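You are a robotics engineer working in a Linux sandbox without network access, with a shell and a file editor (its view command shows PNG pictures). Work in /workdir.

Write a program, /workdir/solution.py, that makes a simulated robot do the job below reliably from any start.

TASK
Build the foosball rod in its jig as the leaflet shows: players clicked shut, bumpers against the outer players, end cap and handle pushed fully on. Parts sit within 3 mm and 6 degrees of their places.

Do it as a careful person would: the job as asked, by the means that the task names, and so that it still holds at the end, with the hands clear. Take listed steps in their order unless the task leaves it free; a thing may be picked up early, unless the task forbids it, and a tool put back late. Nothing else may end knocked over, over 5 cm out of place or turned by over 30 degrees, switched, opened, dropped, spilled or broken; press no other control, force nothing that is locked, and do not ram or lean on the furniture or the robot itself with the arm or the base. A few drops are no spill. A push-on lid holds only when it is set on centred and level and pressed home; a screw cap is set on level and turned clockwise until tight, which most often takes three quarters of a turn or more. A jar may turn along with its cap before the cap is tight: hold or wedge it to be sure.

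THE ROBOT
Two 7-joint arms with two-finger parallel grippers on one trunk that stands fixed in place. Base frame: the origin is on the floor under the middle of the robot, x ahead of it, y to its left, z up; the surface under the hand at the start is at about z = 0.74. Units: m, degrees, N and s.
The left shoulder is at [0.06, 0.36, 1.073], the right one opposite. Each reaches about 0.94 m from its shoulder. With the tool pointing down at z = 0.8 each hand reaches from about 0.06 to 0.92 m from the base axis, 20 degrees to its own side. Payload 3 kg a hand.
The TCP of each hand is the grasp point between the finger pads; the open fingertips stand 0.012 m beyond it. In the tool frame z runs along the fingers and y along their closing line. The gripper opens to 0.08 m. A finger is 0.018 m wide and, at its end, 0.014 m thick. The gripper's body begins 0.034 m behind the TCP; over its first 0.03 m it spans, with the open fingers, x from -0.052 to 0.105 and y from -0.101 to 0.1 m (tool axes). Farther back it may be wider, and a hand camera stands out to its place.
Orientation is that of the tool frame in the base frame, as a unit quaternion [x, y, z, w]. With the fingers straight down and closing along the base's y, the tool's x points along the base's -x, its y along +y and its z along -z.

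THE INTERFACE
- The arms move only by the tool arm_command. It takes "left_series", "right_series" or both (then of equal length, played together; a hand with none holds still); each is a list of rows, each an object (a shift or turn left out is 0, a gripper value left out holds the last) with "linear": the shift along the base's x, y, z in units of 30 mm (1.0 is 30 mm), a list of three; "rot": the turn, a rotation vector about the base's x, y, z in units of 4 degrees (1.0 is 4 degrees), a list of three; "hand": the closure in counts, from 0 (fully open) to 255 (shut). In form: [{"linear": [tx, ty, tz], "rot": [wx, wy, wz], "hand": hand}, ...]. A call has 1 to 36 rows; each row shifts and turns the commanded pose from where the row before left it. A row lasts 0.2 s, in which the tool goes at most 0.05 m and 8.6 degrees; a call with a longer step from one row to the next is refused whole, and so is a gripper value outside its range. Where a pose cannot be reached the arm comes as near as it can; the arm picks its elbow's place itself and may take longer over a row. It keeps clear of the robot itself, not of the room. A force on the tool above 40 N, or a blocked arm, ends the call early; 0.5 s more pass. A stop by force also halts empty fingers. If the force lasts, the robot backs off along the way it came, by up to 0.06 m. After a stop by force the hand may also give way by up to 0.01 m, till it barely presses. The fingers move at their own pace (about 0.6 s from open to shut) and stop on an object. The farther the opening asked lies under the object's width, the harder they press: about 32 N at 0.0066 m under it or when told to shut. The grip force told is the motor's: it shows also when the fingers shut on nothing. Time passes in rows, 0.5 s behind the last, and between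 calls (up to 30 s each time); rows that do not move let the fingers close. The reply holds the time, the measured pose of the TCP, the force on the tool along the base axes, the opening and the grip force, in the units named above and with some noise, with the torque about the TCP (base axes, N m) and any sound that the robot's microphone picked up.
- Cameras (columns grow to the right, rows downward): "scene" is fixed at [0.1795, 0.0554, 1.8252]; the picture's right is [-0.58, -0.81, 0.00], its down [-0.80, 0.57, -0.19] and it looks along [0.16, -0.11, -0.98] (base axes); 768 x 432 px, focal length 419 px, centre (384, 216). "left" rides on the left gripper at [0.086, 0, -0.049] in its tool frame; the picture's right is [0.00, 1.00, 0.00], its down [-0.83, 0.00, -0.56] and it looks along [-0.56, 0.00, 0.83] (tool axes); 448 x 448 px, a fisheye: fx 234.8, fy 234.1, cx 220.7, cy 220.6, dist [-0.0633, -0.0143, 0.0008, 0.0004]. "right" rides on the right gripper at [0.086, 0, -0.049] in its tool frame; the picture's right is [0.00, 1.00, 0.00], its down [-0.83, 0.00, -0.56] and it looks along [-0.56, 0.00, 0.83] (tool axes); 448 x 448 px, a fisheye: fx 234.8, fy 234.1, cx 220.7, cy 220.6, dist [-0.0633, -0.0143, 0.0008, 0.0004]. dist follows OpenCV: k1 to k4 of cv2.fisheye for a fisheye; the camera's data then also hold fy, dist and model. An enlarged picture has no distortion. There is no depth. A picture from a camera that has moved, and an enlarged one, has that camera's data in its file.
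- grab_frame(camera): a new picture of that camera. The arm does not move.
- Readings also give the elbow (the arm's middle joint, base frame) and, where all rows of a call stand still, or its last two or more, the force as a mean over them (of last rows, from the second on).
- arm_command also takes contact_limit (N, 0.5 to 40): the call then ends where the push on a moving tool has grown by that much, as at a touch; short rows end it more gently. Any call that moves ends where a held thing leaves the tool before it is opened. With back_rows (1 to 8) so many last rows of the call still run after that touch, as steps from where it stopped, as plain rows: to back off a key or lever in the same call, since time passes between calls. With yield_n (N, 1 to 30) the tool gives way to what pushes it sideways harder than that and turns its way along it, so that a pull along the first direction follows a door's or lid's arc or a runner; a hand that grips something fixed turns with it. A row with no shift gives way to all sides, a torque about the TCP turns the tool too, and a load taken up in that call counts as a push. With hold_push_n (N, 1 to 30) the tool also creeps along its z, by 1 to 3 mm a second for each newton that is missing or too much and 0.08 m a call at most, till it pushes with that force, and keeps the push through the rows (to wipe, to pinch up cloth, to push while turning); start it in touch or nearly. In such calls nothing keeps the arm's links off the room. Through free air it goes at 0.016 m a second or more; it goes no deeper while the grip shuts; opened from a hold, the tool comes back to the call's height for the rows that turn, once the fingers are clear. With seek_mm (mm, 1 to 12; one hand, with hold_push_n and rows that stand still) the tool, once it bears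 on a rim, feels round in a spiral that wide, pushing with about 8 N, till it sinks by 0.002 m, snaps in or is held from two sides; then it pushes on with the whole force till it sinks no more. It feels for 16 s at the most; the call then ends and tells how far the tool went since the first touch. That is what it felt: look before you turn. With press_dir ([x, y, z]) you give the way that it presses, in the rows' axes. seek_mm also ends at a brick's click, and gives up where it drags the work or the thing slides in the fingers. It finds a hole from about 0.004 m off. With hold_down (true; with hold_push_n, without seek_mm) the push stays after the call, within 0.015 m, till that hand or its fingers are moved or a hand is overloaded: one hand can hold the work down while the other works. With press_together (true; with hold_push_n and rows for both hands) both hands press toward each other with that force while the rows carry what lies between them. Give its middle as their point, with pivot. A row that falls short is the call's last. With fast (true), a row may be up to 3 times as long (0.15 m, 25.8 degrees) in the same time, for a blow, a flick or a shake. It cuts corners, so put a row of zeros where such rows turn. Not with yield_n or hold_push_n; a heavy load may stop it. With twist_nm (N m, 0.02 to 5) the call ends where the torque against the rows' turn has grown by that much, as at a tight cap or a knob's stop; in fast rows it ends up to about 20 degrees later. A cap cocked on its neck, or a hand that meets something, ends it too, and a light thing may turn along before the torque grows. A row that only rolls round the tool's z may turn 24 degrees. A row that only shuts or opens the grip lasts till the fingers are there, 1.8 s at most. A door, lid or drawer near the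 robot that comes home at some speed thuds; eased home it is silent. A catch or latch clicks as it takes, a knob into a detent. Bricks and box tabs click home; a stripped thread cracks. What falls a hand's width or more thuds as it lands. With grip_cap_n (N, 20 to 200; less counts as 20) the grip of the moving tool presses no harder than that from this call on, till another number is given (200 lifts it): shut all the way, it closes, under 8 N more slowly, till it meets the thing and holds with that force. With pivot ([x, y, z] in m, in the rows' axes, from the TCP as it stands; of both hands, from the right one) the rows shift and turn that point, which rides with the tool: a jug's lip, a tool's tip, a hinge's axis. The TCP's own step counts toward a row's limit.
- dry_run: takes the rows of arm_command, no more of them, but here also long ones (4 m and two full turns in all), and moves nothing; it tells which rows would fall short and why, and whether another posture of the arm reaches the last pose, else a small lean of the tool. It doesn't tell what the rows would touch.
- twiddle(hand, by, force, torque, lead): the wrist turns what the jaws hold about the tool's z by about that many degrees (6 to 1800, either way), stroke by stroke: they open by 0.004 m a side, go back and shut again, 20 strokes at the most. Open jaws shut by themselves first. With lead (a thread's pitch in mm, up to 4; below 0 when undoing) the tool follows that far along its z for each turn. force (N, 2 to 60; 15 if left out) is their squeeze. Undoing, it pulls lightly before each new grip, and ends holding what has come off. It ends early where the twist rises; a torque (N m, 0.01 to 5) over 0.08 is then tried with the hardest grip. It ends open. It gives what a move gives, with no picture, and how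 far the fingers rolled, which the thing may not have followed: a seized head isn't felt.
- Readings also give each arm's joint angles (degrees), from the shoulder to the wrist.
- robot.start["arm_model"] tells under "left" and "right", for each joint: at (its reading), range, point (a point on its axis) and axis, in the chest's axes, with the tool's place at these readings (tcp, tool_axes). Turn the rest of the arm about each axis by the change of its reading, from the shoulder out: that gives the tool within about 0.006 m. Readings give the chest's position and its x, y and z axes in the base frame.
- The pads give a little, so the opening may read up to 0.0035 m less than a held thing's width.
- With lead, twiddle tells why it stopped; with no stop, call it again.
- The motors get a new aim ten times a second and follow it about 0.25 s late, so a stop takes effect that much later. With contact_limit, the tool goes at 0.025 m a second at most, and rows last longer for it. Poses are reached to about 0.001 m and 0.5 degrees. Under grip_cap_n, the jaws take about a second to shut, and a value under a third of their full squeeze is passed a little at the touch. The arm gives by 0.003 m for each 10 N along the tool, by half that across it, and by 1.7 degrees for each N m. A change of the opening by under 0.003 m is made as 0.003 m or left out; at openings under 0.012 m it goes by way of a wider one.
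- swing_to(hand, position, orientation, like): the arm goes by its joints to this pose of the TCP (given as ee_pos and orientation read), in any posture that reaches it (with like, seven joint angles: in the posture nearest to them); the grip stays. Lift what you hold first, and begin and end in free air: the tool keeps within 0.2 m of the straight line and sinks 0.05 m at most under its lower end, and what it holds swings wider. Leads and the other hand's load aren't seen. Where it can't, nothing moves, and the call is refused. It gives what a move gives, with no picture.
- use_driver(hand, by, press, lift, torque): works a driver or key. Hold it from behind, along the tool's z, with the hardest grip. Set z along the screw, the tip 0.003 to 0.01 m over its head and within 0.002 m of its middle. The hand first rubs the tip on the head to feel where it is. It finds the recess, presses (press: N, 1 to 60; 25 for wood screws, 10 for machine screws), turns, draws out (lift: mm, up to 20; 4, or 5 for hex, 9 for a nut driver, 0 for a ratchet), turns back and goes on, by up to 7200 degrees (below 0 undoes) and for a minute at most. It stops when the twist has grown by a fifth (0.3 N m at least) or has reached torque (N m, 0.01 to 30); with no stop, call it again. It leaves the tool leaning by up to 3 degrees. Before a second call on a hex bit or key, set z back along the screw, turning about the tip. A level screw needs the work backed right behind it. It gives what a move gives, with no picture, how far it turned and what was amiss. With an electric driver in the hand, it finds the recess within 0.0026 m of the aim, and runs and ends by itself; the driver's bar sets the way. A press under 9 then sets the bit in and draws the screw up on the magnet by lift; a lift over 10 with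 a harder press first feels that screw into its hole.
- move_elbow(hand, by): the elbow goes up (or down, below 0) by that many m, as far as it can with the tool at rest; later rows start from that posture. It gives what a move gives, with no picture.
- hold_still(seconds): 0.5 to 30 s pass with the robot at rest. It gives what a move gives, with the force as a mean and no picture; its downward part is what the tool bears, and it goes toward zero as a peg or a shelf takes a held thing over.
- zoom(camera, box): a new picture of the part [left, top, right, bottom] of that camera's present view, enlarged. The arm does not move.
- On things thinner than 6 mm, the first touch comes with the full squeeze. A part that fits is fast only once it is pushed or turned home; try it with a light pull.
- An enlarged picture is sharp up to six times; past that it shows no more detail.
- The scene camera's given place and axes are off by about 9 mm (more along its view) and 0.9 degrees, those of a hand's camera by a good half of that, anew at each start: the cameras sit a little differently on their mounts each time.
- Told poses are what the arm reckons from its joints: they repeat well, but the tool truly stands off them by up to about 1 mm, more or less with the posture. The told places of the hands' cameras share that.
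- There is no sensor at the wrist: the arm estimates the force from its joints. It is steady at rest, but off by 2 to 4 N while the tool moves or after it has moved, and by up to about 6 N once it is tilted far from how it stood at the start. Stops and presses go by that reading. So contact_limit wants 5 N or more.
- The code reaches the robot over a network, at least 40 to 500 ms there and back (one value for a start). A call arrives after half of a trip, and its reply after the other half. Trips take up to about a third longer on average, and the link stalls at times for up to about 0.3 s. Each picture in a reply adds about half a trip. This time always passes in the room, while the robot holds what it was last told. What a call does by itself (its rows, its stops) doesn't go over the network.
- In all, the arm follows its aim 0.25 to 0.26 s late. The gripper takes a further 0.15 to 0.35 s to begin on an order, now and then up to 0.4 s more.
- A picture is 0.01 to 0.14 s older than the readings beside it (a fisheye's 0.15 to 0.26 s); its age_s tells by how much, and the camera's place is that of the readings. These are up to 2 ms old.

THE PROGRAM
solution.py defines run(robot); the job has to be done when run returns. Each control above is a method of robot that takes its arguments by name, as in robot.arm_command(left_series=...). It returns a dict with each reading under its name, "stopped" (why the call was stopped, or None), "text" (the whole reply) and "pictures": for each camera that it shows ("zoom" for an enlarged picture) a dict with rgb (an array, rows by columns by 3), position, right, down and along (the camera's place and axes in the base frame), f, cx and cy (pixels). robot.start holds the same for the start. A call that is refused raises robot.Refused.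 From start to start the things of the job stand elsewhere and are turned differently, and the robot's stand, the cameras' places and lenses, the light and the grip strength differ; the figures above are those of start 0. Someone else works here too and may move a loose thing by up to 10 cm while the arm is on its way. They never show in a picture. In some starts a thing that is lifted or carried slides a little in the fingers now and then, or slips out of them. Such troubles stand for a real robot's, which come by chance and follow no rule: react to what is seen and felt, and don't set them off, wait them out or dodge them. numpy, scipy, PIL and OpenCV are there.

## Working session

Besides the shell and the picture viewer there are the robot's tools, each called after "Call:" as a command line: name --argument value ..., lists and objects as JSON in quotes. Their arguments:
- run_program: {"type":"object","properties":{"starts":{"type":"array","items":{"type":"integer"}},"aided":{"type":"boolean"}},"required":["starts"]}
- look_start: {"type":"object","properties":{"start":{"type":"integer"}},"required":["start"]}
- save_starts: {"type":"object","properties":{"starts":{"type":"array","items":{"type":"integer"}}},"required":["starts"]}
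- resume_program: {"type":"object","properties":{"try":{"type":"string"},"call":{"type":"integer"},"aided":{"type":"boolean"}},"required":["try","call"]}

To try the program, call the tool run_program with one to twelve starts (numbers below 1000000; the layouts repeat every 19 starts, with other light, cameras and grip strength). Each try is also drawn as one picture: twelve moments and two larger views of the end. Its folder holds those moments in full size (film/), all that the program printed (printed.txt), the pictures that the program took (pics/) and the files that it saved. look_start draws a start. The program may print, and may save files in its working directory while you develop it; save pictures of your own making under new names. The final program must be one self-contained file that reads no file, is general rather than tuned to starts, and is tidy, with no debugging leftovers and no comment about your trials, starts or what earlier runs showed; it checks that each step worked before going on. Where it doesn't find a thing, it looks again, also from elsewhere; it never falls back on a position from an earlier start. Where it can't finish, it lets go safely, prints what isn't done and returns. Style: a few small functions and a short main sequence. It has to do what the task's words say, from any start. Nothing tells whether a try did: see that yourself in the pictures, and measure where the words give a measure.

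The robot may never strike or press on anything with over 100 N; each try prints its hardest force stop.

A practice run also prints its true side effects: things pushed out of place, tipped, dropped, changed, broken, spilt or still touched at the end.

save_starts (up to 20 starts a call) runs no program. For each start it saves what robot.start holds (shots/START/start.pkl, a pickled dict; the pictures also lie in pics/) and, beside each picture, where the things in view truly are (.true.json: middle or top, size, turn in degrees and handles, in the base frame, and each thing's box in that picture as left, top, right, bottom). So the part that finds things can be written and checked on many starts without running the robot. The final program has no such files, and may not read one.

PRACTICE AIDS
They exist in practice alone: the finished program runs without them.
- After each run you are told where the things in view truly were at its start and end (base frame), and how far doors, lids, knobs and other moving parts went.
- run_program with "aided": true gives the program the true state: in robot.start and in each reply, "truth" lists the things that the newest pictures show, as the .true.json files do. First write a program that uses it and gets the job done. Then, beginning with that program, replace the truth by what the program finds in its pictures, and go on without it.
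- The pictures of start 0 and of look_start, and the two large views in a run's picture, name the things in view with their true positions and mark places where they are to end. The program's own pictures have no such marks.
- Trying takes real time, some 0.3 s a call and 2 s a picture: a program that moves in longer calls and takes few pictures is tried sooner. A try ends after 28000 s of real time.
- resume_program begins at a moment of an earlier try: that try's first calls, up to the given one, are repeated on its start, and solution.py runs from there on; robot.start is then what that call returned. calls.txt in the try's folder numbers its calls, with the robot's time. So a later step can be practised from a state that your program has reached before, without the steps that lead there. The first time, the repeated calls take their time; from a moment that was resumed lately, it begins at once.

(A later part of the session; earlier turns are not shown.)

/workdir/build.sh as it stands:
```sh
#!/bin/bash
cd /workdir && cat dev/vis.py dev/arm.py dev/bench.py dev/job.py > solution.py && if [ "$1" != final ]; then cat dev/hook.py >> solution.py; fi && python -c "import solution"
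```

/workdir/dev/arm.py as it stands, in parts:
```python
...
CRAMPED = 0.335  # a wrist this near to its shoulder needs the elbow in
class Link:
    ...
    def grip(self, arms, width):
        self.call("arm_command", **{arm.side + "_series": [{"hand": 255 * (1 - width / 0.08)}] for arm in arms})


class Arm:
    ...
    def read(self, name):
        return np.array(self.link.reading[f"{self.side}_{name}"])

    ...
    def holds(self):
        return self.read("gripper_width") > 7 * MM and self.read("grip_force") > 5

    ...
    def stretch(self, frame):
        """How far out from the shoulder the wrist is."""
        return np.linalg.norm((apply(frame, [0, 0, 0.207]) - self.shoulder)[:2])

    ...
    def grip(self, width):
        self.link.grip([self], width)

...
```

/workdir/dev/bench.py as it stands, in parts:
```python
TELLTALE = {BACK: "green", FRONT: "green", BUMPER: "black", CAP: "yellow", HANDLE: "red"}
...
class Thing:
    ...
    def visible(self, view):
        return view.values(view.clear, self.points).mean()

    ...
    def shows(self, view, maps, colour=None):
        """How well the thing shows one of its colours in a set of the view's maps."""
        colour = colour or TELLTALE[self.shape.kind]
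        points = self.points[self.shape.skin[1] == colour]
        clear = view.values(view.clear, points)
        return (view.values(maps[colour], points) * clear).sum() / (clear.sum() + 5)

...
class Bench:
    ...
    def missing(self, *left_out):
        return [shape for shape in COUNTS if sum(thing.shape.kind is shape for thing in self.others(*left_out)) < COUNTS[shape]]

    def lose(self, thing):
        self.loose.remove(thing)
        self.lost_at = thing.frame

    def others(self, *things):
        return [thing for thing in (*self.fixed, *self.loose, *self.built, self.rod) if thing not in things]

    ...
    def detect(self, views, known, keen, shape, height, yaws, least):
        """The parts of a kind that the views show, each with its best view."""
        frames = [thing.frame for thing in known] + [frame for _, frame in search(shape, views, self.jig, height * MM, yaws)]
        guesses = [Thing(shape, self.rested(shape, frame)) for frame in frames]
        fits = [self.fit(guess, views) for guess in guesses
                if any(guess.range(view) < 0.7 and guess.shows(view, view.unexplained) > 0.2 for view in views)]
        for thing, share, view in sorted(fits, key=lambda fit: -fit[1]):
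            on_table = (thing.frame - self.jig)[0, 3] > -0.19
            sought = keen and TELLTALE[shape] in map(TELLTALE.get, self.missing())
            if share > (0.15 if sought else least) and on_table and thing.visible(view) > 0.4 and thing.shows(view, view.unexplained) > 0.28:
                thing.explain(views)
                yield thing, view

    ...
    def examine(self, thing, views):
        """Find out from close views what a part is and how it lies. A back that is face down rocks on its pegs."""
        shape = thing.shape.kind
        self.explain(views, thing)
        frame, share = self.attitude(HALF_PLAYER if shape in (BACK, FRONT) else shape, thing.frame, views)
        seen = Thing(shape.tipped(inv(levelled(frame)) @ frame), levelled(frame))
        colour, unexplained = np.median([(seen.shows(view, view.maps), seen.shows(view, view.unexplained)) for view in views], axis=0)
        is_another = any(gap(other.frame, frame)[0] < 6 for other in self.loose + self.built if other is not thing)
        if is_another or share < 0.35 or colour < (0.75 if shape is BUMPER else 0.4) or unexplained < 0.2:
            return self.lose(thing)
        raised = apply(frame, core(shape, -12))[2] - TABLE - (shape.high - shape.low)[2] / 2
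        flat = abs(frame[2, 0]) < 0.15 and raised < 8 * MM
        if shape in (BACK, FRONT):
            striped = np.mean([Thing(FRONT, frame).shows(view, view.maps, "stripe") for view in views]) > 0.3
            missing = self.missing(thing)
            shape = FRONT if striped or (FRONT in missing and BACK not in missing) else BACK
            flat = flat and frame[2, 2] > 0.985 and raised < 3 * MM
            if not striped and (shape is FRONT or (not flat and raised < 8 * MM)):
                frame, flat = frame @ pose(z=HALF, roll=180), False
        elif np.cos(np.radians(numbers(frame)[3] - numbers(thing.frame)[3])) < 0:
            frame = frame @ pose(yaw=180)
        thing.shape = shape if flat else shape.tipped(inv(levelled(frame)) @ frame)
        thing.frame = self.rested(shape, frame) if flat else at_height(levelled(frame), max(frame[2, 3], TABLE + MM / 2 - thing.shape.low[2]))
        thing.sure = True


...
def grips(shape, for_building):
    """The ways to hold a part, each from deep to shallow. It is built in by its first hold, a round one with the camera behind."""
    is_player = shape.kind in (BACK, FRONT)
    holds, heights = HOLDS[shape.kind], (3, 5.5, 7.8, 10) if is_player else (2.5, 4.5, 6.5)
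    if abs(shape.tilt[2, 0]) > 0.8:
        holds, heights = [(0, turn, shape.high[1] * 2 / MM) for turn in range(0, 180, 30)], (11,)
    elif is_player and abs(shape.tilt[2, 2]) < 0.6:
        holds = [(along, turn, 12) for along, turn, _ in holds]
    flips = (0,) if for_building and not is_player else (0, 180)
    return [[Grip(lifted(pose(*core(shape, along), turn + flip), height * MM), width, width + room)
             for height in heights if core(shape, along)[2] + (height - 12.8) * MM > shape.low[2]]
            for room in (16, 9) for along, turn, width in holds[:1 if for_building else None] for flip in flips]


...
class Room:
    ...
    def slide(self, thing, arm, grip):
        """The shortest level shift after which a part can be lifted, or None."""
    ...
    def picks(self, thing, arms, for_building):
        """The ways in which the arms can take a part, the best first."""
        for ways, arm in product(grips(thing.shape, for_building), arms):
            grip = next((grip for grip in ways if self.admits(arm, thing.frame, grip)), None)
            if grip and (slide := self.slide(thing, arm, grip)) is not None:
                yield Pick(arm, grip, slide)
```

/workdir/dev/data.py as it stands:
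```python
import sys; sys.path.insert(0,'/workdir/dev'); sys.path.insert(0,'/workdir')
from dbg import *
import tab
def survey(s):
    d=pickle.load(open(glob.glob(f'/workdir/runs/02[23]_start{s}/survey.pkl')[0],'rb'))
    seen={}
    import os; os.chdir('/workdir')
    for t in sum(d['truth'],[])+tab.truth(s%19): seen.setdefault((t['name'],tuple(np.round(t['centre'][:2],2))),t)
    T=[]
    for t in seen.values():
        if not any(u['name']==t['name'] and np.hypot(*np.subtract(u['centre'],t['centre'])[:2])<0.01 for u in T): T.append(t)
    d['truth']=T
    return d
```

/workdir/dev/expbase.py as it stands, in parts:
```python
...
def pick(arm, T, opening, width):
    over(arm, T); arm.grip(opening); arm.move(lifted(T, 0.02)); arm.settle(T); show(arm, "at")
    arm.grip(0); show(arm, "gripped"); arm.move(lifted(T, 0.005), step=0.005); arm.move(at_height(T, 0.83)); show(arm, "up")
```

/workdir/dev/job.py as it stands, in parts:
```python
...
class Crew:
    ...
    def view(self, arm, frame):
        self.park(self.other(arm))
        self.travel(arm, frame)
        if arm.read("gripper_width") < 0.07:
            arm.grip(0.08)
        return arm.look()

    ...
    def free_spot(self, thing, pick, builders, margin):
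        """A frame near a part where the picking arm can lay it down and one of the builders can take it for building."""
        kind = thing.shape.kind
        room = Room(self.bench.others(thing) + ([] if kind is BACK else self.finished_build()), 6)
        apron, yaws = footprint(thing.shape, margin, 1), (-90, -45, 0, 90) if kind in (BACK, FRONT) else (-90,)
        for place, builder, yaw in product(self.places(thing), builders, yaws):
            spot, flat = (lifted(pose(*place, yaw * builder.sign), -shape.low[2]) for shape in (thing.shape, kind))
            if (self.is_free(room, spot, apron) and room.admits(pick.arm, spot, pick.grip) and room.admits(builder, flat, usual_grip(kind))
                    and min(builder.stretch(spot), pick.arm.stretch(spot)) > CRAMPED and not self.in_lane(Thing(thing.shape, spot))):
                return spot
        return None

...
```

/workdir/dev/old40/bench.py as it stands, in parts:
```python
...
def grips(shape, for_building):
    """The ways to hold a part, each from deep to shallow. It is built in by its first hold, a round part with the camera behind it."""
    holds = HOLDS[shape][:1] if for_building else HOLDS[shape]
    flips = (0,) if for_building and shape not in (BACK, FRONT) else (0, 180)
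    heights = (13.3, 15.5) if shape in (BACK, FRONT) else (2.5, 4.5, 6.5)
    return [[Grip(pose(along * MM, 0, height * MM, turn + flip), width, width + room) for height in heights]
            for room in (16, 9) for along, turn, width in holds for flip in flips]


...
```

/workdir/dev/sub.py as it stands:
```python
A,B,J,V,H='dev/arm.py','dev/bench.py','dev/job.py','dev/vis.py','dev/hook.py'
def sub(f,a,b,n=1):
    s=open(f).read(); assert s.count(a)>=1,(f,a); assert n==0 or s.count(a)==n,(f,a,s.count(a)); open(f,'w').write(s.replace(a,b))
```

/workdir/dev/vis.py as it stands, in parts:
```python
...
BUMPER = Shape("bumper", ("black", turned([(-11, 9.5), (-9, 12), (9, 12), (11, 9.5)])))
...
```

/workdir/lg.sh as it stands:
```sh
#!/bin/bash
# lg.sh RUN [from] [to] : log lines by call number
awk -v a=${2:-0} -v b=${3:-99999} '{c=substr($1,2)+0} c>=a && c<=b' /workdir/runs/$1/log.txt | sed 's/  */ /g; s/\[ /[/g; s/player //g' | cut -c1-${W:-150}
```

View /workdir/pics/m.png

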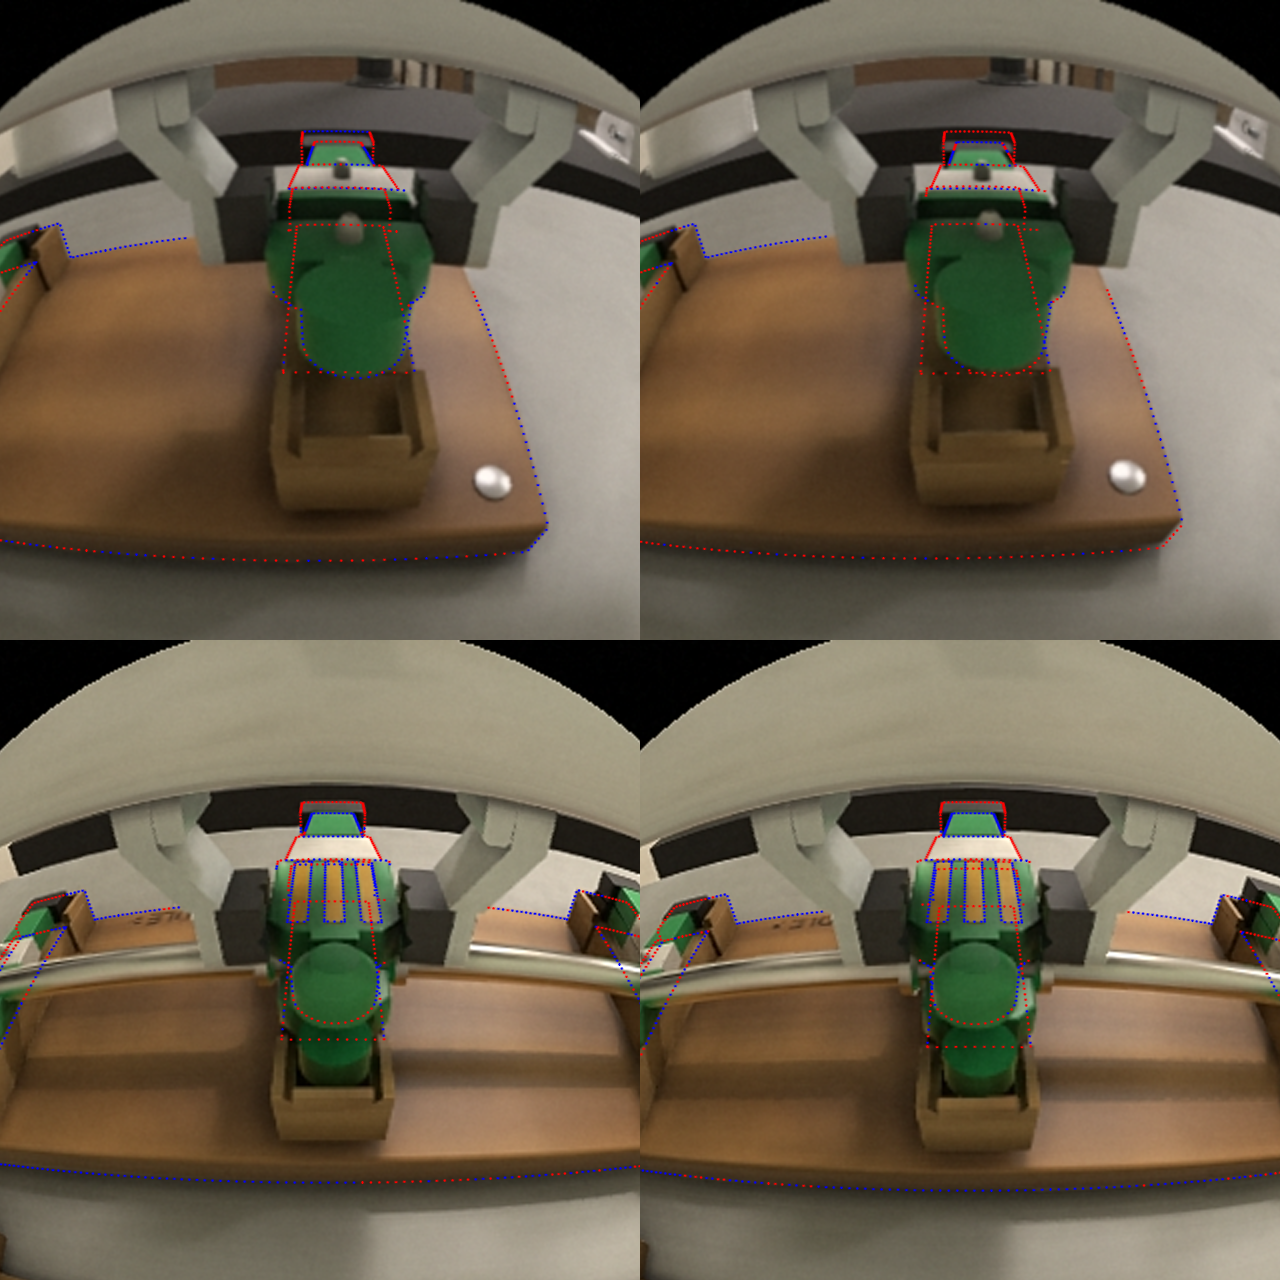

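```bash
cd /workdir && cat > /tmp/e.py <<'E'
exec(open('dev/sub.py').read())
sub(B,'''    flips = (0,) if for_building and not is_player else (0, 180)
''','''    holds, flips = (holds[:1], (0,)) if for_building else (holds, (0, 180))
''')
sub(B,'''for along, turn, width in holds[:1 if for_building else None] for flip in flips]''','''for along, turn, width in holds for flip in flips]''')
sub(B,'''It is built in by its first hold, a round one with the camera behind."""''','''It is built in by its first hold, with the camera behind."""''')
sub(B,'''            if grip and (slide := self.slide(thing, arm, grip)) is not None:
''','''            if not grip or (for_building and arm.stretch(thing.frame @ grip.frame) < CRAMPED):
                continue
            if (slide := self.slide(thing, arm, grip)) is not None:
''')
sub(B,'''    def others(self, *things):''','''    def on_table(self, frame):
        x, y, _ = (frame - self.jig)[:3, 3]
        return x > -0.19 and abs(y) < 0.62

    def others(self, *things):''')
sub(B,'''            on_table = (thing.frame - self.jig)[0, 3] > -0.19
            sought = keen and TELLTALE[shape] in map(TELLTALE.get, self.missing())
            if share > (0.15 if sought else least) and on_table and thing.visible(view) > 0.4 and thing.shows(view, view.unexplained) > 0.28:
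''','''            sought = keen and self.lacks(shape)
            if (share > (0.15 if sought else least) and self.on_table(thing.frame)
                    and thing.visible(view) > 0.4 and thing.shows(view, view.unexplained) > 0.28):
''')
sub(B,'''    def lose(self, thing):''','''    def lacks(self, shape, *left_out):
        """Whether a part of this shape's colour is missing."""
        return TELLTALE[shape] in map(TELLTALE.get, self.missing(*left_out))

    def lose(self, thing):''')
sub(B,'''        if is_another or share < 0.35 or colour < (0.75 if shape is BUMPER else 0.4) or unexplained < 0.2:
''','''        if (is_another or share < (0.35 if self.lacks(shape, thing) else 0.55) or not self.on_table(frame)
                or colour < (0.75 if shape is BUMPER else 0.4) or unexplained < 0.2):
''')
sub(J,'''and min(builder.stretch(spot), pick.arm.stretch(spot)) > CRAMPED and''','''and min(builder.stretch(spot), pick.arm.stretch(spot)) > CRAMPED + 0.03 and''')
E
python /tmp/e.py && ./build.sh && cat dev/plan.py | head -60
```

```text
import sys,time,types,pickle; sys.path.insert(0,'/workdir/dev'); sys.path.insert(0,'/workdir')
from data import *
S=types.ModuleType('S'); exec(''.join(open(f'/workdir/dev/{n}.py').read() for n in ('vis','arm','bench','job')),S.__dict__)
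NAMES={'player back':S.BACK,'striped player front':S.FRONT,'rubber bumper':S.BUMPER,'end cap':S.CAP,'rod handle':S.HANDLE}
class R: pass
import os
def layout(s):
    f=f'/tmp/lay{s}.pkl'
    if not os.path.exists(f):
        d=survey(s); exec('',{})
        pickle.dump((d['truth'],d['right'][0]),open(f,'wb'))
    return pickle.load(open(f,'rb'))
def make(s):
    truth,jig=layout(s); T={t['name']:t for t in truth}
    if s==22: jig=S.pose(*pickle.load(open('/workdir/dev/jigs.pkl','rb'))[3][:2,3],0.74) if 0 else jig
    jig=S.pose(round(jig[0,3],2),round(jig[1,3],2),0.74)
    r=R(); r.start=pickle.load(open(f'/workdir/shots/{s%19}/start.pkl','rb'))
    c=S.Crew(r); c.jig=c.left.jig=c.right.jig=jig; B=c.bench=S.Bench(jig)
    L=T['rod rest']; Rr=S.pose(*L['centre'][:2],0.74,L['yaw']+90); B.fixed+=[S.Thing(S.ROD_REST,Rr)]; B.rod=S.Thing(S.ROD,Rr@S.pose(z=0.028))
    L=T['leaflet']; B.fixed.append(S.Thing(S.LEAFLET,S.pose(*L['centre'][:2],0.74,L['yaw']+90)@S.pose(-0.0965)))
    for n,sh in zip(('short parts rest','long parts rest'),S.RESTS): B.fixed.append(S.Thing(sh,S.pose(*T[n]['centre'][:2],0.74,T[n]['yaw'])))
    for t in truth:
        if t['name'] in NAMES:
            sh=NAMES[t['name']]
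            if sh in (S.BACK,S.FRONT): F=S.pose(*t['centre'][:2],0.74,t['yaw']+90)@S.pose(0.012)
            else:
                near=min(B.fixed[3:],key=lambda f:np.linalg.norm(f.frame[:2,3]-t['centre'][:2]))
                F=S.pose(*t['centre'],six(near.frame)[3])
                if F[:2,0]@(jig-F)[:2,3]<0: F=F@S.pose(yaw=180)
            B.loose.append(S.Thing(sh,F))
    for t in B.loose: t.sure=True
    return c
def sim(s,c=None):
    c=c or make(s); B=c.bench; log=[]; jig=c.jig
    def take(thing,pick):
        log.append('%s%s(%d%s%s%s)'%(thing.shape.name.split()[-1][:3],pick.arm.side[0].upper(),round(pick.grip.frame[0,3]*1000),'f'*int(pick.grip.frame[0,0]<0),'n'*(pick.grip.opening-pick.grip.width<12),' slide%d'%round(np.linalg.norm(pick.slide)*1000) if pick.slide.any() else ''))
        B.loose.remove(thing); pick.arm.load=thing
    def lay(arm,spot):
        log.append('->%s'%six(S.inv(jig)@spot)[[0,1,3]].astype(int)); arm.load.frame=spot; B.loose.append(arm.load); arm.load=None
    c.take,c.lay_down=take,lay
    try:
        for n in S.NESTS: c.fetch(S.BACK,jig@n,c.arms); B.built.append(S.Thing(S.BACK,jig@n))
        log.append('|'); S.clear_lane(c)
        for a in c.arms: h=six(S.rod_hold(c,a)); log.append('rod%d/%d'%(h[1],round(abs(h[5]))))
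        B.rod.frame=jig@S.AXIS
        for n in S.NESTS[::-1]: c.fetch(S.FRONT,jig@n@S.pose(z=S.HALF),c.arms); B.built.append(S.Thing(S.FRONT,jig@n@S.pose(z=S.HALF)))
        for sh,a in ((S.BUMPER,c.left),(S.BUMPER,c.right),(S.CAP,c.left),(S.HANDLE,c.right)):
            g=jig@S.seat(sh,a.sign); c.fetch(sh,g,[a]); B.built.append(S.Thing(sh,g))
    except S.Mishap as m: log.append('!!!!! '+str(m))
    return log
if __name__=='__main__':
  for s in range(19,38):
    t0=time.time(); log=sim(s); print(s%19,*log,'%.0fs'%(time.time()-t0))
```

```bash
cd /workdir && timeout 560 python dev/plan.py 2>&1 | sed 's/  */ /g; s/\[ /[/g' > /tmp/plan.txt; grep -c . /tmp/plan.txt; grep '!!!' /tmp/plan.txt | cut -c1-400; awk '{n=gsub(/->/,"->"); printf "%s:%d(%s) ",$1,n,$NF}' /tmp/plan.txt; head -3 /tmp/plan.txt | cut -c1-500
```

```text
19
0:6(1s) 1:6(1s) 2:5(1s) 3:6(2s) 4:6(1s) 5:6(1s) 6:7(2s) 7:4(1s) 8:7(2s) 9:5(1s) 10:5(2s) 11:5(1s) 12:5(1s) 13:3(1s) 14:6(1s) 15:6(1s) 16:5(1s) 17:5(1s) 18:5(2s) 0 bacR(2) bacL(2) bacL(-57f) ->[60 460 -90] bacL(2) | hanR(0) ->[120 -400 90] capL(0) ->[-60 380 -90] bumL(-2) ->[-120 260 -90] bumR(-2) ->[180 -340 90] froR(18) ->[-80 -280 0] rod280/0 rod-280/0 froR(18) froR(18) froR(18) bumL(-2) bumR(-2) capL(0) hanR(0) 1s
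1 bacL(2) bacR(2) bacL(2) | hanR(0) ->[100 -400 90] bumL(-2) ->[80 380 -90] bumR(-2) ->[-60 -380 90] froR(18f) ->[-80 -460 90] froR(18) ->[-80 -260 0] froR(18) ->[-140 -100 90] rod280/0 rod-280/0 froR(18) froR(18) froR(18) bumL(-2) bumR(-2) capL(0) hanR(0) 1s
2 bacR(2) bacR(2) bacL(2f) ->[-80 380 0] bacL(2) | hanR(0) ->[100 -340 90] capL(0) ->[120 360 -90] bumR(-2) ->[-60 -380 90] froR(18f) ->[-140 -420 90] rod280/0 rod-280/0 froR(18) froR(18) froR(18) bumL(-2) bumR(-2) capL(0) hanR(0) 1s
```

Call:
run_program --starts '[49,50,51,52,53,54,55,56,43,40]' --aided true

```text
start 49: the program ran to its end; ended at 685 s after 494 calls; force stops 0; side effects: none; picture: runs/049_start49/film.png
truly, at the start (base frame, m): player back middle [0.386, -0.246, 0.748], turned 40.0 degrees; player back middle [0.381, -0.074, 0.748], turned 4.0 degrees; player back middle [0.649, 0.119, 0.748], turned 134.0 degrees; steel rod middle [0.66, -0.206, 0.768], turned 4.0 degrees; rubber bumper middle [0.504, 0.119, 0.757], turned 109.0 degrees; rubber bumper middle [0.552, -0.434, 0.757], turned -6.0 degrees; end cap middle [0.475, 0.201, 0.756], turned -71.0 degrees; striped player front middle [0.44, -0.47, 0.745], turned -131.0 degrees; striped player front middle [0.399, -0.652, 0.745], turned -107.0 degrees; striped player front middle [0.77, -0.448, 0.745], turned -93.0 degrees; rod handle middle [0.542, -0.536, 0.76], turned 85.0 degrees; long parts rest middle [0.546, -0.504, 0.744], turned -96.0 degrees; short parts rest middle [0.489, 0.161, 0.744], turned -71.0 degrees; rod rest middle [0.661, -0.206, 0.754], turned -86.0 degrees; leaflet middle [0.859, -0.093, 0.873], turned -101.0 degrees
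truly, at the end (base frame, m): player back middle [0.498, -0.33, 0.778], turned -90.0 degrees; player back middle [0.498, -0.2, 0.778], turned -90.0 degrees; player back middle [0.498, -0.071, 0.778], turned -90.0 degrees; steel rod middle [0.51, -0.199, 0.781], turned 0.0 degrees; rubber bumper middle [0.51, -0.045, 0.78], turned 0.0 degrees; rubber bumper middle [0.51, -0.356, 0.78], turned 0.0 degrees; end cap middle [0.511, 0.136, 0.78], turned 179.0 degrees; striped player front middle [0.498, -0.07, 0.787], turned -91.0 degrees; striped player front middle [0.498, -0.33, 0.787], turned -90.0 degrees; striped player front middle [0.498, -0.2, 0.787], turned -90.0 degrees; rod handle middle [0.51, -0.537, 0.781], turned 179.0 degrees; long parts rest middle [0.545, -0.504, 0.744], turned -97.0 degrees; short parts rest middle [0.491, 0.162, 0.744], turned -70.0 degrees
[493] The foosball rod is built.

start 50: the program ran to its end; ended at 2704 s after 1183 calls; force stops 0; side effects: none; picture: runs/049_start50/film.png
truly, at the start (base frame, m): player back middle [0.352, 0.152, 0.748], turned 31.0 degrees; player back middle [0.44, 0.152, 0.748], turned 164.0 degrees; player back middle [0.477, 0.3, 0.748], turned -34.0 degrees; steel rod middle [0.587, -0.181, 0.768], turned -2.0 degrees; rubber bumper middle [0.507, 0.085, 0.757], turned 93.0 degrees; rubber bumper middle [0.477, -0.446, 0.757], turned -4.0 degrees; end cap middle [0.502, 0.172, 0.756], turned -87.0 degrees; striped player front middle [0.683, -0.455, 0.745], turned -38.0 degrees; striped player front middle [0.34, -0.367, 0.745], turned 64.0 degrees; striped player front middle [0.349, -0.523, 0.745], turned -157.0 degrees; rod handle middle [0.471, -0.548, 0.76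], turned 87.0 degrees; rod rest middle [0.587, -0.181, 0.754], turned -92.0 degrees; short parts rest middle [0.505, 0.13, 0.744], turned -87.0 degrees; leaflet middle [0.801, -0.151, 0.873], turned -110.0 degrees; long parts rest middle [0.473, -0.516, 0.744], turned -94.0 degrees
truly, at the end (base frame, m): player back middle [0.448, -0.28, 0.778], turned -90.0 degrees; player back middle [0.448, -0.02, 0.778], turned -90.0 degrees; player back middle [0.448, -0.15, 0.778], turned -90.0 degrees; steel rod middle [0.46, -0.15, 0.781], turned 0.0 degrees; rubber bumper middle [0.443, 0.227, 0.752], turned -180.0 degrees; rubber bumper middle [0.601, -0.569, 0.752], turned 0.0 degrees; end cap middle [0.561, 0.23, 0.751], turned 1.0 degrees; striped player front middle [0.448, -0.02, 0.787], turned -89.0 degrees; striped player front middle [0.275, -0.423, 0.745], turned 66.0 degrees; striped player front middle [0.448, -0.15, 0.787], turned -90.0 degrees; rod handle middle [0.542, -0.61, 0.755], turned -180.0 degrees; long parts rest middle [0.474, -0.516, 0.744], turned -94.0 degrees; short parts rest middle [0.504, 0.13, 0.744], turned -88.0 degrees
[53] player back: the part has left the fingers
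[178] player back: the player back does not lie as expected
[206] player back: the part has left the fingers
[424] making room for the rod: the part has left the fingers
[1175] player front: no player front is to be seen
[1182] Not done: player front, bumpers, end cap and handle

start 51: the program ran to its end; ended at 757 s after 555 calls; force stops 0; side effects: none; picture: runs/049_start51/film.png
truly, at the start (base frame, m): player back middle [0.512, 0.432, 0.748], turned -146.0 degrees; player back middle [0.479, 0.108, 0.748], turned 12.0 degrees; player back middle [0.495, 0.271, 0.748], turned -145.0 degrees; steel rod middle [0.766, -0.041, 0.768], turned -6.0 degrees; rubber bumper middle [0.622, 0.242, 0.757], turned 91.0 degrees; rubber bumper middle [0.529, -0.338, 0.757], turned 23.0 degrees; end cap middle [0.62, 0.329, 0.756], turned -89.0 degrees; striped player front middle [0.466, -0.358, 0.745], turned 5.0 degrees; striped player front middle [0.494, -0.127, 0.745], turned -175.0 degrees; striped player front middle [0.678, -0.399, 0.745], turned -157.0 degrees; rod handle middle [0.571, -0.431, 0.76], turned 115.0 degrees; long parts rest middle [0.558, -0.401, 0.744], turned -67.0 degrees; rod rest middle [0.767, -0.041, 0.754], turned -96.0 degrees; short parts rest middle [0.621, 0.287, 0.744], turned -89.0 degrees; leaflet middle [0.978, -0.055, 0.873], turned -90.0 degrees
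truly, at the end (base frame, m): player back middle [0.598, 0.079, 0.778], turned -90.0 degrees; player back middle [0.598, -0.18, 0.778], turned -90.0 degrees; player back middle [0.598, -0.05, 0.778], turned -90.0 degrees; steel rod middle [0.61, -0.049, 0.781], turned 0.0 degrees; rubber bumper middle [0.611, 0.105, 0.78], turned 0.0 degrees; rubber bumper middle [0.61, -0.206, 0.78], turned 0.0 degrees; end cap middle [0.611, 0.286, 0.78], turned 1.0 degrees; striped player front middle [0.598, -0.05, 0.787], turned -91.0 degrees; striped player front middle [0.598, 0.079, 0.787], turned -91.0 degrees; striped player front middle [0.598, -0.18, 0.787], turned -90.0 degrees; rod handle middle [0.61, -0.387, 0.781], turned 180.0 degrees; long parts rest middle [0.558, -0.402, 0.744], turned -67.0 degrees; short parts rest middle [0.623, 0.287, 0.744], turned -89.0 degrees
[406] end cap and handle: the part has left the fingers
[554] The foosball rod is built.

start 52: the program ran to its end; ended at 877 s after 510 calls; force stops 0; side effects: none; picture: runs/049_start52/film.png
truly, at the start (base frame, m): player back middle [0.558, 0.305, 0.748], turned 13.0 degrees; player back middle [0.739, 0.17, 0.748], turned 101.0 degrees; player back middle [0.411, -0.1, 0.748], turned 32.0 degrees; steel rod middle [0.728, -0.1, 0.768], turned 2.0 degrees; rubber bumper middle [0.514, 0.105, 0.757], turned 72.0 degrees; rubber bumper middle [0.609, -0.412, 0.757], turned -3.0 degrees; end cap middle [0.54, 0.188, 0.756], turned -108.0 degrees; striped player front middle [0.451, -0.434, 0.745], turned 71.0 degrees; striped player front middle [0.726, -0.439, 0.745], turned -24.0 degrees; striped player front middle [0.466, -0.598, 0.745], turned 137.0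 degrees; rod handle middle [0.605, -0.514, 0.76], turned 88.0 degrees; long parts rest middle [0.606, -0.482, 0.744], turned -93.0 degrees; short parts rest middle [0.528, 0.148, 0.744], turned -108.0 degrees; rod rest middle [0.729, -0.1, 0.754], turned -88.0 degrees
truly, at the end (base frame, m): player back middle [0.548, -0.15, 0.778], turned -90.0 degrees; player back middle [0.548, -0.021, 0.778], turned -90.0 degrees; player back middle [0.547, -0.279, 0.778], turned -90.0 degrees; steel rod middle [0.56, -0.149, 0.781], turned 0.0 degrees; rubber bumper middle [0.561, 0.006, 0.78], turned 180.0 degrees; rubber bumper middle [0.559, -0.306, 0.78], turned 0.0 degrees; end cap middle [0.562, 0.187, 0.78], turned 0.0 degrees; striped player front middle [0.548, -0.021, 0.787], turned -90.0 degrees; striped player front middle [0.548, -0.15, 0.787], turned -90.0 degrees; striped player front middle [0.547, -0.279, 0.787], turned -91.0 degrees; rod handle middle [0.558, -0.486, 0.781], turned 0.0 degrees; long parts rest middle [0.605, -0.482, 0.744], turned -93.0 degrees; short parts rest middle [0.527, 0.148, 0.744], turned -108.0 degrees
[509] The foosball rod is built.

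start 53: the program ran to its end; ended at 965 s after 578 calls; force stops 0; side effects: none; picture: runs/049_start53/film.png
truly, at the start (base frame, m): player back middle [0.318, -0.138, 0.748], turned 153.0 degrees; player back middle [0.342, 0.072, 0.748], turned 45.0 degrees; player back middle [0.603, 0.208, 0.748], turned -50.0 degrees; steel rod middle [0.577, -0.085, 0.768], turned 1.0 degrees; rubber bumper middle [0.435, 0.096, 0.757], turned 87.0 degrees; rubber bumper middle [0.483, -0.435, 0.757], turned 3.0 degrees; end cap middle [0.44, 0.183, 0.756], turned -93.0 degrees; striped player front middle [0.317, -0.262, 0.745], turned -144.0 degrees; striped player front middle [0.451, -0.682, 0.745], turned -35.0 degrees; striped player front middle [0.603, -0.52, 0.745], turned 85.0 degrees; rod handle middle [0.49, -0.537, 0.76], turned 95.0 degrees; long parts rest middle [0.488, -0.505, 0.744], turned -87.0 degrees; leaflet middle [0.782, -0.13, 0.873], turned -76.0 degrees; rod rest middle [0.578, -0.085, 0.754], turned -89.0 degrees; short parts rest middle [0.438, 0.141, 0.744], turned -93.0 degrees
truly, at the end (base frame, m): player back middle [0.448, -0.2, 0.778], turned -90.0 degrees; player back middle [0.448, -0.33, 0.778], turned -90.0 degrees; player back middle [0.448, -0.071, 0.778], turned -90.0 degrees; steel rod middle [0.46, -0.199, 0.781], turned 0.0 degrees; rubber bumper middle [0.461, -0.045, 0.78], turned 180.0 degrees; rubber bumper middle [0.46, -0.356, 0.78], turned -180.0 degrees; end cap middle [0.461, 0.136, 0.78], turned 0.0 degrees; striped player front middle [0.448, -0.071, 0.787], turned -90.0 degrees; striped player front middle [0.448, -0.33, 0.787], turned -89.0 degrees; striped player front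 middle [0.448, -0.199, 0.787], turned -91.0 degrees; rod handle middle [0.46, -0.537, 0.781], turned 180.0 degrees; long parts rest middle [0.486, -0.505, 0.744], turned -87.0 degrees; short parts rest middle [0.437, 0.141, 0.744], turned -93.0 degrees
[145] making room for the rod: the part has left the fingers
[577] The foosball rod is built.

start 54: the program ran to its end; ended at 879 s after 589 calls; force stops 0; side effects: none; picture: runs/049_start54/film.png
truly, at the start (base frame, m): player back middle [0.423, 0.072, 0.748], turned 109.0 degrees; player back middle [0.717, 0.162, 0.748], turned 115.0 degrees; player back middle [0.488, 0.321, 0.748], turned -77.0 degrees; steel rod middle [0.703, -0.185, 0.768], turned -2.0 degrees; rubber bumper middle [0.539, 0.088, 0.757], turned 101.0 degrees; rubber bumper middle [0.597, -0.414, 0.757], turned -1.0 degrees; end cap middle [0.523, 0.174, 0.756], turned -79.0 degrees; striped player front middle [0.412, -0.224, 0.745], turned 50.0 degrees; striped player front middle [0.479, -0.407, 0.745], turned -84.0 degrees; striped player front middle [0.463, -0.561, 0.745], turned -1.0 degrees; rod handle middle [0.596, -0.517, 0.76], turned 90.0 degrees; long parts rest middle [0.597, -0.484, 0.744], turned -91.0 degrees; short parts rest middle [0.531, 0.132, 0.744], turned -79.0 degrees; rod rest middle [0.704, -0.185, 0.754], turned -92.0 degrees; leaflet middle [0.919, -0.173, 0.873], turned -88.0 degrees
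truly, at the end (base frame, m): player back middle [0.548, -0.279, 0.778], turned -90.0 degrees; player back middle [0.548, -0.021, 0.778], turned -90.0 degrees; player back middle [0.548, -0.15, 0.778], turned -90.0 degrees; steel rod middle [0.56, -0.149, 0.781], turned 0.0 degrees; rubber bumper middle [0.561, 0.006, 0.78], turned 0.0 degrees; rubber bumper middle [0.56, -0.306, 0.78], turned 180.0 degrees; end cap middle [0.56, 0.186, 0.78], turned 0.0 degrees; striped player front middle [0.548, -0.279, 0.787], turned -91.0 degrees; striped player front middle [0.548, -0.021, 0.787], turned -90.0 degrees; striped player front middle [0.548, -0.15, 0.787], turned -90.0 degrees; rod handle middle [0.56, -0.487, 0.781], turned 0.0 degrees; long parts rest middle [0.597, -0.484, 0.744], turned -91.0 degrees; short parts rest middle [0.531, 0.132, 0.744], turned -79.0 degrees
[242] player front: the part has left the fingers
[339] player front: the part has left the fingers
[588] The foosball rod is built.

start 55: the program ran to its end; ended at 761 s after 536 calls; force stops 0; side effects: none; picture: runs/049_start55/film.png
truly, at the start (base frame, m): player back middle [0.436, -0.017, 0.748], turned 45.0 degrees; player back middle [0.442, 0.297, 0.748], turned 60.0 degrees; player back middle [0.506, 0.119, 0.748], turned -116.0 degrees; steel rod middle [0.68, -0.188, 0.768], turned -1.0 degrees; rubber bumper middle [0.624, 0.132, 0.757], turned 96.0 degrees; rubber bumper middle [0.605, -0.409, 0.757], turned 5.0 degrees; end cap middle [0.615, 0.218, 0.756], turned -84.0 degrees; striped player front middle [0.427, -0.294, 0.745], turned 81.0 degrees; striped player front middle [0.45, -0.396, 0.745], turned -47.0 degrees; striped player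 front middle [0.516, -0.538, 0.745], turned -29.0 degrees; rod handle middle [0.615, -0.511, 0.76], turned 97.0 degrees; short parts rest middle [0.62, 0.177, 0.744], turned -84.0 degrees; long parts rest middle [0.612, -0.479, 0.744], turned -85.0 degrees; rod rest middle [0.681, -0.188, 0.754], turned -91.0 degrees; leaflet middle [0.917, -0.22, 0.873], turned -96.0 degrees
truly, at the end (base frame, m): player back middle [0.548, -0.28, 0.778], turned -90.0 degrees; player back middle [0.548, -0.021, 0.778], turned -90.0 degrees; player back middle [0.548, -0.15, 0.778], turned -90.0 degrees; steel rod middle [0.56, -0.149, 0.781], turned 0.0 degrees; rubber bumper middle [0.561, 0.005, 0.78], turned 125.0 degrees; rubber bumper middle [0.56, -0.306, 0.78], turned 0.0 degrees; end cap middle [0.561, 0.187, 0.78], turned 0.0 degrees; striped player front middle [0.548, -0.02, 0.787], turned -91.0 degrees; striped player front middle [0.548, -0.15, 0.787], turned -89.0 degrees; striped player front middle [0.548, -0.28, 0.787], turned -89.0 degrees; rod handle middle [0.56, -0.486, 0.781], turned 180.0 degrees; long parts rest middle [0.612, -0.479, 0.744], turned -85.0 degrees; short parts rest middle [0.621, 0.177, 0.744], turned -84.0 degrees
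[535] The foosball rod is built.

start 56: the program ran to its end; ended at 829 s after 564 calls; force stops 0; side effects: none; picture: runs/049_start56/film.png
truly, at the start (base frame, m): player back middle [0.442, 0.089, 0.748], turned 52.0 degrees; player back middle [0.59, 0.313, 0.748], turned -47.0 degrees; player back middle [0.783, 0.215, 0.748], turned 153.0 degrees; steel rod middle [0.747, -0.087, 0.768], turned -5.0 degrees; rubber bumper middle [0.564, 0.09, 0.757], turned 65.0 degrees; rubber bumper middle [0.589, -0.394, 0.757], turned 12.0 degrees; end cap middle [0.601, 0.168, 0.756], turned -115.0 degrees; striped player front middle [0.496, -0.323, 0.745], turned 174.0 degrees; striped player front middle [0.494, -0.54, 0.745], turned 139.0 degrees; striped player front middle [0.486, -0.169, 0.745], turned -11.0 degrees; rod handle middle [0.611, -0.494, 0.76], turned 103.0 degrees; short parts rest middle [0.583, 0.131, 0.744], turned -115.0 degrees; long parts rest middle [0.605, -0.463, 0.744], turned -78.0 degrees
truly, at the end (base frame, m): player back middle [0.598, -0.279, 0.778], turned -90.0 degrees; player back middle [0.598, -0.021, 0.778], turned -90.0 degrees; player back middle [0.598, -0.15, 0.778], turned -90.0 degrees; steel rod middle [0.61, -0.15, 0.781], turned 0.0 degrees; rubber bumper middle [0.609, 0.005, 0.78], turned 0.0 degrees; rubber bumper middle [0.61, -0.305, 0.78], turned -180.0 degrees; end cap middle [0.609, 0.186, 0.78], turned 0.0 degrees; striped player front middle [0.598, -0.15, 0.787], turned -90.0 degrees; striped player front middle [0.598, -0.28, 0.787], turned -90.0 degrees; striped player front middle [0.598, -0.021, 0.787], turned -90.0 degrees; rod handle middle [0.611, -0.487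, 0.781], turned 0.0 degrees; long parts rest middle [0.606, -0.462, 0.744], turned -78.0 degrees; short parts rest middle [0.585, 0.13, 0.744], turned -116.0 degrees
[231] rod: the arm fell short
[307] player front: the player front is no longer under the hand
[563] The foosball rod is built.

start 43: the program ran to its end; ended at 799 s after 535 calls; force stops 0; side effects: none; picture: runs/049_start43/film.png
truly, at the start (base frame, m): player back middle [0.487, 0.002, 0.748], turned -19.0 degrees; player back middle [0.473, 0.224, 0.748], turned 2.0 degrees; player back middle [0.531, 0.384, 0.748], turned 14.0 degrees; steel rod middle [0.717, -0.071, 0.768], turned 0.0 degrees; rubber bumper middle [0.646, 0.153, 0.757], turned 90.0 degrees; rubber bumper middle [0.608, -0.334, 0.757], turned -17.0 degrees; end cap middle [0.645, 0.239, 0.756], turned -90.0 degrees; striped player front middle [0.463, -0.16, 0.745], turned -139.0 degrees; striped player front middle [0.475, -0.56, 0.745], turned 150.0 degrees; striped player front middle [0.492, -0.409, 0.745], turned -178.0 degrees; rod handle middle [0.58, -0.433, 0.76], turned 75.0 degrees; long parts rest middle [0.589, -0.401, 0.744], turned -107.0 degrees; short parts rest middle [0.645, 0.198, 0.744], turned -90.0 degrees; rod rest middle [0.718, -0.071, 0.754], turned -90.0 degrees; leaflet middle [0.915, -0.133, 0.873], turned -97.0 degrees
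truly, at the end (base frame, m): player back middle [0.598, 0.029, 0.778], turned -90.0 degrees; player back middle [0.598, -0.23, 0.778], turned -90.0 degrees; player back middle [0.598, -0.1, 0.778], turned -90.0 degrees; steel rod middle [0.611, -0.1, 0.781], turned 0.0 degrees; rubber bumper middle [0.61, 0.055, 0.78], turned 180.0 degrees; rubber bumper middle [0.611, -0.256, 0.78], turned -180.0 degrees; end cap middle [0.61, 0.236, 0.78], turned 1.0 degrees; striped player front middle [0.598, 0.029, 0.787], turned -90.0 degrees; striped player front middle [0.598, -0.23, 0.787], turned -90.0 degrees; striped player front middle [0.598, -0.1, 0.787], turned -90.0 degrees; rod handle middle [0.611, -0.437, 0.781], turned -180.0 degrees; long parts rest middle [0.591, -0.402, 0.744], turned -107.0 degrees; short parts rest middle [0.644, 0.198, 0.744], turned -90.0 degrees
[148] making room for the rod: the part has left the fingers
[534] The foosball rod is built.

start 40: the program ran to its end; ended at 798 s after 531 calls; force stops 0; side effects: none; picture: runs/049_start40/film.png
truly, at the start (base frame, m): player back middle [0.334, -0.019, 0.748], turned 43.0 degrees; player back middle [0.352, 0.099, 0.748], turned -82.0 degrees; player back middle [0.366, 0.19, 0.748], turned 30.0 degrees; steel rod middle [0.624, -0.261, 0.768], turned 3.0 degrees; rubber bumper middle [0.518, 0.07, 0.757], turned 95.0 degrees; rubber bumper middle [0.467, -0.443, 0.757], turned 10.0 degrees; end cap middle [0.511, 0.157, 0.756], turned -85.0 degrees; striped player front middle [0.339, -0.433, 0.745], turned 121.0 degrees; striped player front middle [0.364, -0.519, 0.745], turned -92.0 degrees; striped player front middle [0.458, -0.688, 0.745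], turned -5.0 degrees; rod handle middle [0.486, -0.543, 0.76], turned 101.0 degrees; rod rest middle [0.624, -0.26, 0.754], turned -87.0 degrees; long parts rest middle [0.48, -0.511, 0.744], turned -80.0 degrees; short parts rest middle [0.515, 0.115, 0.744], turned -85.0 degrees; leaflet middle [0.8, -0.22, 0.873], turned -90.0 degrees
truly, at the end (base frame, m): player back middle [0.448, -0.33, 0.778], turned -90.0 degrees; player back middle [0.448, -0.2, 0.778], turned -90.0 degrees; player back middle [0.448, -0.071, 0.778], turned -90.0 degrees; steel rod middle [0.46, -0.2, 0.781], turned 0.0 degrees; rubber bumper middle [0.46, -0.045, 0.78], turned 180.0 degrees; rubber bumper middle [0.461, -0.356, 0.78], turned 0.0 degrees; end cap middle [0.459, 0.135, 0.78], turned 0.0 degrees; striped player front middle [0.448, -0.2, 0.787], turned -89.0 degrees; striped player front middle [0.448, -0.071, 0.787], turned -90.0 degrees; striped player front middle [0.448, -0.329, 0.787], turned -91.0 degrees; rod handle middle [0.461, -0.538, 0.781], turned 180.0 degrees; long parts rest middle [0.478, -0.512, 0.744], turned -80.0 degrees; short parts rest middle [0.514, 0.115, 0.744], turned -85.0 degrees
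[530] The foosball rod is built.
```

```bash
cd /workdir; grep -h RESULT runs/049_*/log.txt | cut -c1-42 | tr '\n' ' '; echo; W=130 ./lg.sh 049_start50 0 760 | grep -E "PRINT|examine|->|drag|hand_over|tip_out|new|gone|STEP" | sed -n '11,200p' | sed -E 's/ [0-9]+s\]/]/' | head -70
```

```text
[531 798s] RESULT 11 worst 1.5 clicks 4 [( [535 798s] RESULT 11 worst 1.1 clicks 4 [( [494 685s] RESULT 11 worst 1.1 clicks 4 [( [1183 2704s] RESULT 11 worst 299.8 clicks  [555 756s] RESULT 11 worst 1.5 clicks 4 [( [510 876s] RESULT 11 worst 2.3 clicks 4 [( [578 964s] RESULT 11 worst 1.5 clicks 4 [( [589 878s] RESULT 11 worst 1.1 clicks 4 [( [536 761s] RESULT 11 worst 1.5 clicks 4 [( [564 828s] RESULT 11 worst 1.5 clicks 4 [( 
[43] new end cap [43.1 322.9 15.5 -86. 0. 0. ] err [0.5 0. -0.5] yaw 1.0 tilt 89
[43] new bumper [48.4 236. 17. -86.8 0. 0. ] err [0.9 0.1 -0. ] yaw 0.2 tilt 90
[43] new bumper [17.5 -296.2 17. 87.4 0. 0. ] err [0.2 -1.1 -0. ] yaw 1.4 tilt 90
[43] STEP back
[53] PRINT back: the part has left the fingers
[63] new back [6. 244.8 0. -36.5 0. 0. ] err [8.8 -2. -7. ] yaw -4.4 tilt 90
[71] examine back [6. 244.8 0. -36.5 0. 0. ] 4 views
[71] -> back stray [1.8 254.4 16.5 -31.9 -4.5 88.4] err [-0.2 0. 0.8] yaw 0.1 tilt 90
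[81] tip_out left
[96] examine back [-140. 200. 0. -0. 0. 0.] 4 views
[96] -> back stray [-140.3 210.3 17.1 -0.4 -4.9 90.5] err [0.2 -0.6 1. ] yaw -0.3 tilt 90
[109] tip_out right
[122] examine back [80. -440. 0. 90. 0. 0.] 3 views
[122] -> back LOST [80. -440. 0. 90. 0. 0.] err [-32.1 24.2 -106. ] yaw 42.0 tilt 76
[169] new back [-33.8 -284.1 0. -85.5 0. 0. ] err [1. 0. 0.] yaw -1.5 tilt 0
[175] examine back [-33.8 -284.1 0. -85.5 0. 0. ] 3 views
[175] -> back [-34.3 -284.9 0. -84.3 0. 0. ] err [0.3 -0.9 0. ] yaw -0.2 tilt 0
[178] gone back [-115.1 314.7 0. 120.5 0. 0. ]
[178] new back [-27.7 304.7 0. 122.7 0. 0. ] err [0.2 -1.3 0. ] yaw -0.2 tilt 0
[178] PRINT back: the back does not lie as expected
[193] examine back [-27.7 304.7 0. 122.7 0. 0. ] 4 views
[193] -> back [-28.6 305.5 0. 123.1 0. 0. ] err [-0.6 -0.4 0. ] yaw 0.2 tilt 0
[206] PRINT back: the part has left the fingers
[215] new back [-14.6 194.3 0. 93.9 0. 0. ] err [9.7 -0.6 -17. ] yaw 9.9 tilt 20
[221] examine back [-14.6 194.3 0. 93.9 0. 0. ] 3 views
[221] -> back stray [-21.8 190.7 13.8 82.9 19.4 -5. ] err [-0.1 -0.7 0.3] yaw -1.1 tilt 20
[246] examine back [-39.1 220. 14.7 -0.1 -0.2 0. ] 3 views
[246] -> back [-37.6 221.3 0. -1.9 0. 0. ] err [-0.1 -1.2 0. ] yaw 0.1 tilt 0
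[269] STEP back
[290] STEP back
[333] STEP making room for the rod
[424] PRINT making room for the rod: the part has left the fingers
[438] new front [12.9 -101.8 13.7 -4.4 0. 0. ] err [185.5 171.3 14.2] yaw 19.6 tilt 0
[448] examine front [12.9 -101.8 13.7 -4.4 0. 0. ] 4 views
[448] -> front LOST [12.9 -101.8 13.7 -4.4 0. 0. ] err [185.5 171.3 14.2] yaw 19.6 tilt 0
[452] new front [12.2 19.1 13.7 -3.4 0. 0. ] err [184.8 291.9 14.2] yaw 20.6 tilt 0
[462] examine front [12.2 19.1 13.7 -3.4 0. 0. ] 4 views
[462] -> front LOST [12.2 19.1 13.7 -3.4 0. 0. ] err [184.8 291.9 14.2] yaw 20.6 tilt 0
[472] new back [-7.4 -12.9 13.7 7.3 0. 0. ] err [-7.7 -15.3 -16.3] yaw 7.3 tilt 0
[481] examine back [-7.4 -12.9 13.7 7.3 0. 0. ] 4 views
[481] -> back LOST [-7.4 -12.9 13.7 7.3 0. 0. ] err [-7.7 -15.3 -16.3] yaw 7.3 tilt 0
[490] new front [12.4 20.4 13.7 -1.3 0. 0. ] err [184.9 292.8 14.2] yaw 22.7 tilt 0
[500] examine front [12.4 20.4 13.7 -1.3 0. 0. ] 4 views
[500] -> front LOST [12.4 20.4 13.7 -1.3 0. 0. ] err [184.9 292.8 14.2] yaw 22.7 tilt 0
[509] new back [-7.1 -13.6 13.7 8.2 0. 0. ] err [-7.3 -16.2 -16.3] yaw 8.2 tilt 0
[518] examine back [-7.1 -13.6 13.7 8.2 0. 0. ] 4 views
[518] -> back LOST [-7.1 -13.6 13.7 8.2 0. 0. ] err [-7.3 -16.2 -16.3] yaw 8.2 tilt 0
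[522] new back [10.8 -13. 13.7 0.9 0. 0. ] err [10.4 -14.1 -16.3] yaw 0.9 tilt 0
[531] examine back [10.8 -13. 13.7 0.9 0. 0. ] 4 views
[531] -> back LOST [10.8 -13. 13.7 0.9 0. 0. ] err [10.4 -14.1 -16.3] yaw 0.9 tilt 0
[541] new back [-184.6 -251.7 0. 136.2 0. 0. ] err [-164.2 -131. -30. ] yaw -43.8 tilt 0
[543] examine back [-184.6 -251.7 0. 136.2 0. 0. ] 1 views
[543] -> back LOST [-184.6 -251.7 0. 136.2 0. 0. ] err [-164.2 -131. -30. ] yaw -43.8 tilt 0
[545] new back [12.7 16.5 13.7 -5.5 0. 0. ] err [12.4 16.7 -16.3] yaw -5.5 tilt 0
[545] new bumper [-144. -287.4 12. 147.8 0. 0. ] err [-285.3 130.7 0. ] yaw -32.1 tilt 90
[555] examine back [12.7 16.5 13.7 -5.5 0. 0. ] 4 views
[555] -> back LOST [12.7 16.5 13.7 -5.5 0. 0. ] err [12.4 16.7 -16.3] yaw -5.5 tilt 0
[563] examine bumper [-144. -287.4 12. 147.8 0. 0. ] 3 views
[563] -> bumper LOST [-144. -287.4 12. 147.8 0. 0. ] err [-285.3 130.7 0. ] yaw -32.1 tilt 90
[567] new back [1.3 -20.5 13.7 161.8 0. 0. ] err [24.3 -25.1 -16.3] yaw -18.1 tilt 0
[576] examine back [1.3 -20.5 13.7 161.8 0. 0. ] 4 views
[576] -> back LOST [1.3 -20.5 13.7 161.8 0. 0. ] err [24.3 -25.1 -16.3] yaw -18.1 tilt 0
[579] new front [-0.5 14.7 13.7 51.9 0. 0. ] err [176.6 277.4 14.2] yaw -14.0 tilt 0
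[588] examine front [-0.5 14.7 13.7 51.9 0. 0. ] 4 views
[588] -> front LOST [-0.5 14.7 13.7 51.9 0. 0. ] err [176.6 277.4 14.2] yaw -14.0 tilt 0
[594] new back [-6.8 110.4 13.7 0.1 0. 0. ] err [-7.3 -20.5 -16.3] yaw 0.2 tilt 0
[601] examine back [-6.8 110.4 13.7 0.1 0. 0. ] 3 views
[601] -> back LOST [-6.8 110.4 13.7 0.1 0. 0. ] err [-7.3 -20.5 -16.3] yaw 0.2 tilt 0
[604] new front [10. 108.8 13.7 -3.6 0. 0. ] err [182.6 381.6 14.2] yaw 20.5 tilt 0
[611] examine front [10. 108.8 13.7 -3.6 0. 0. ] 3 views
```

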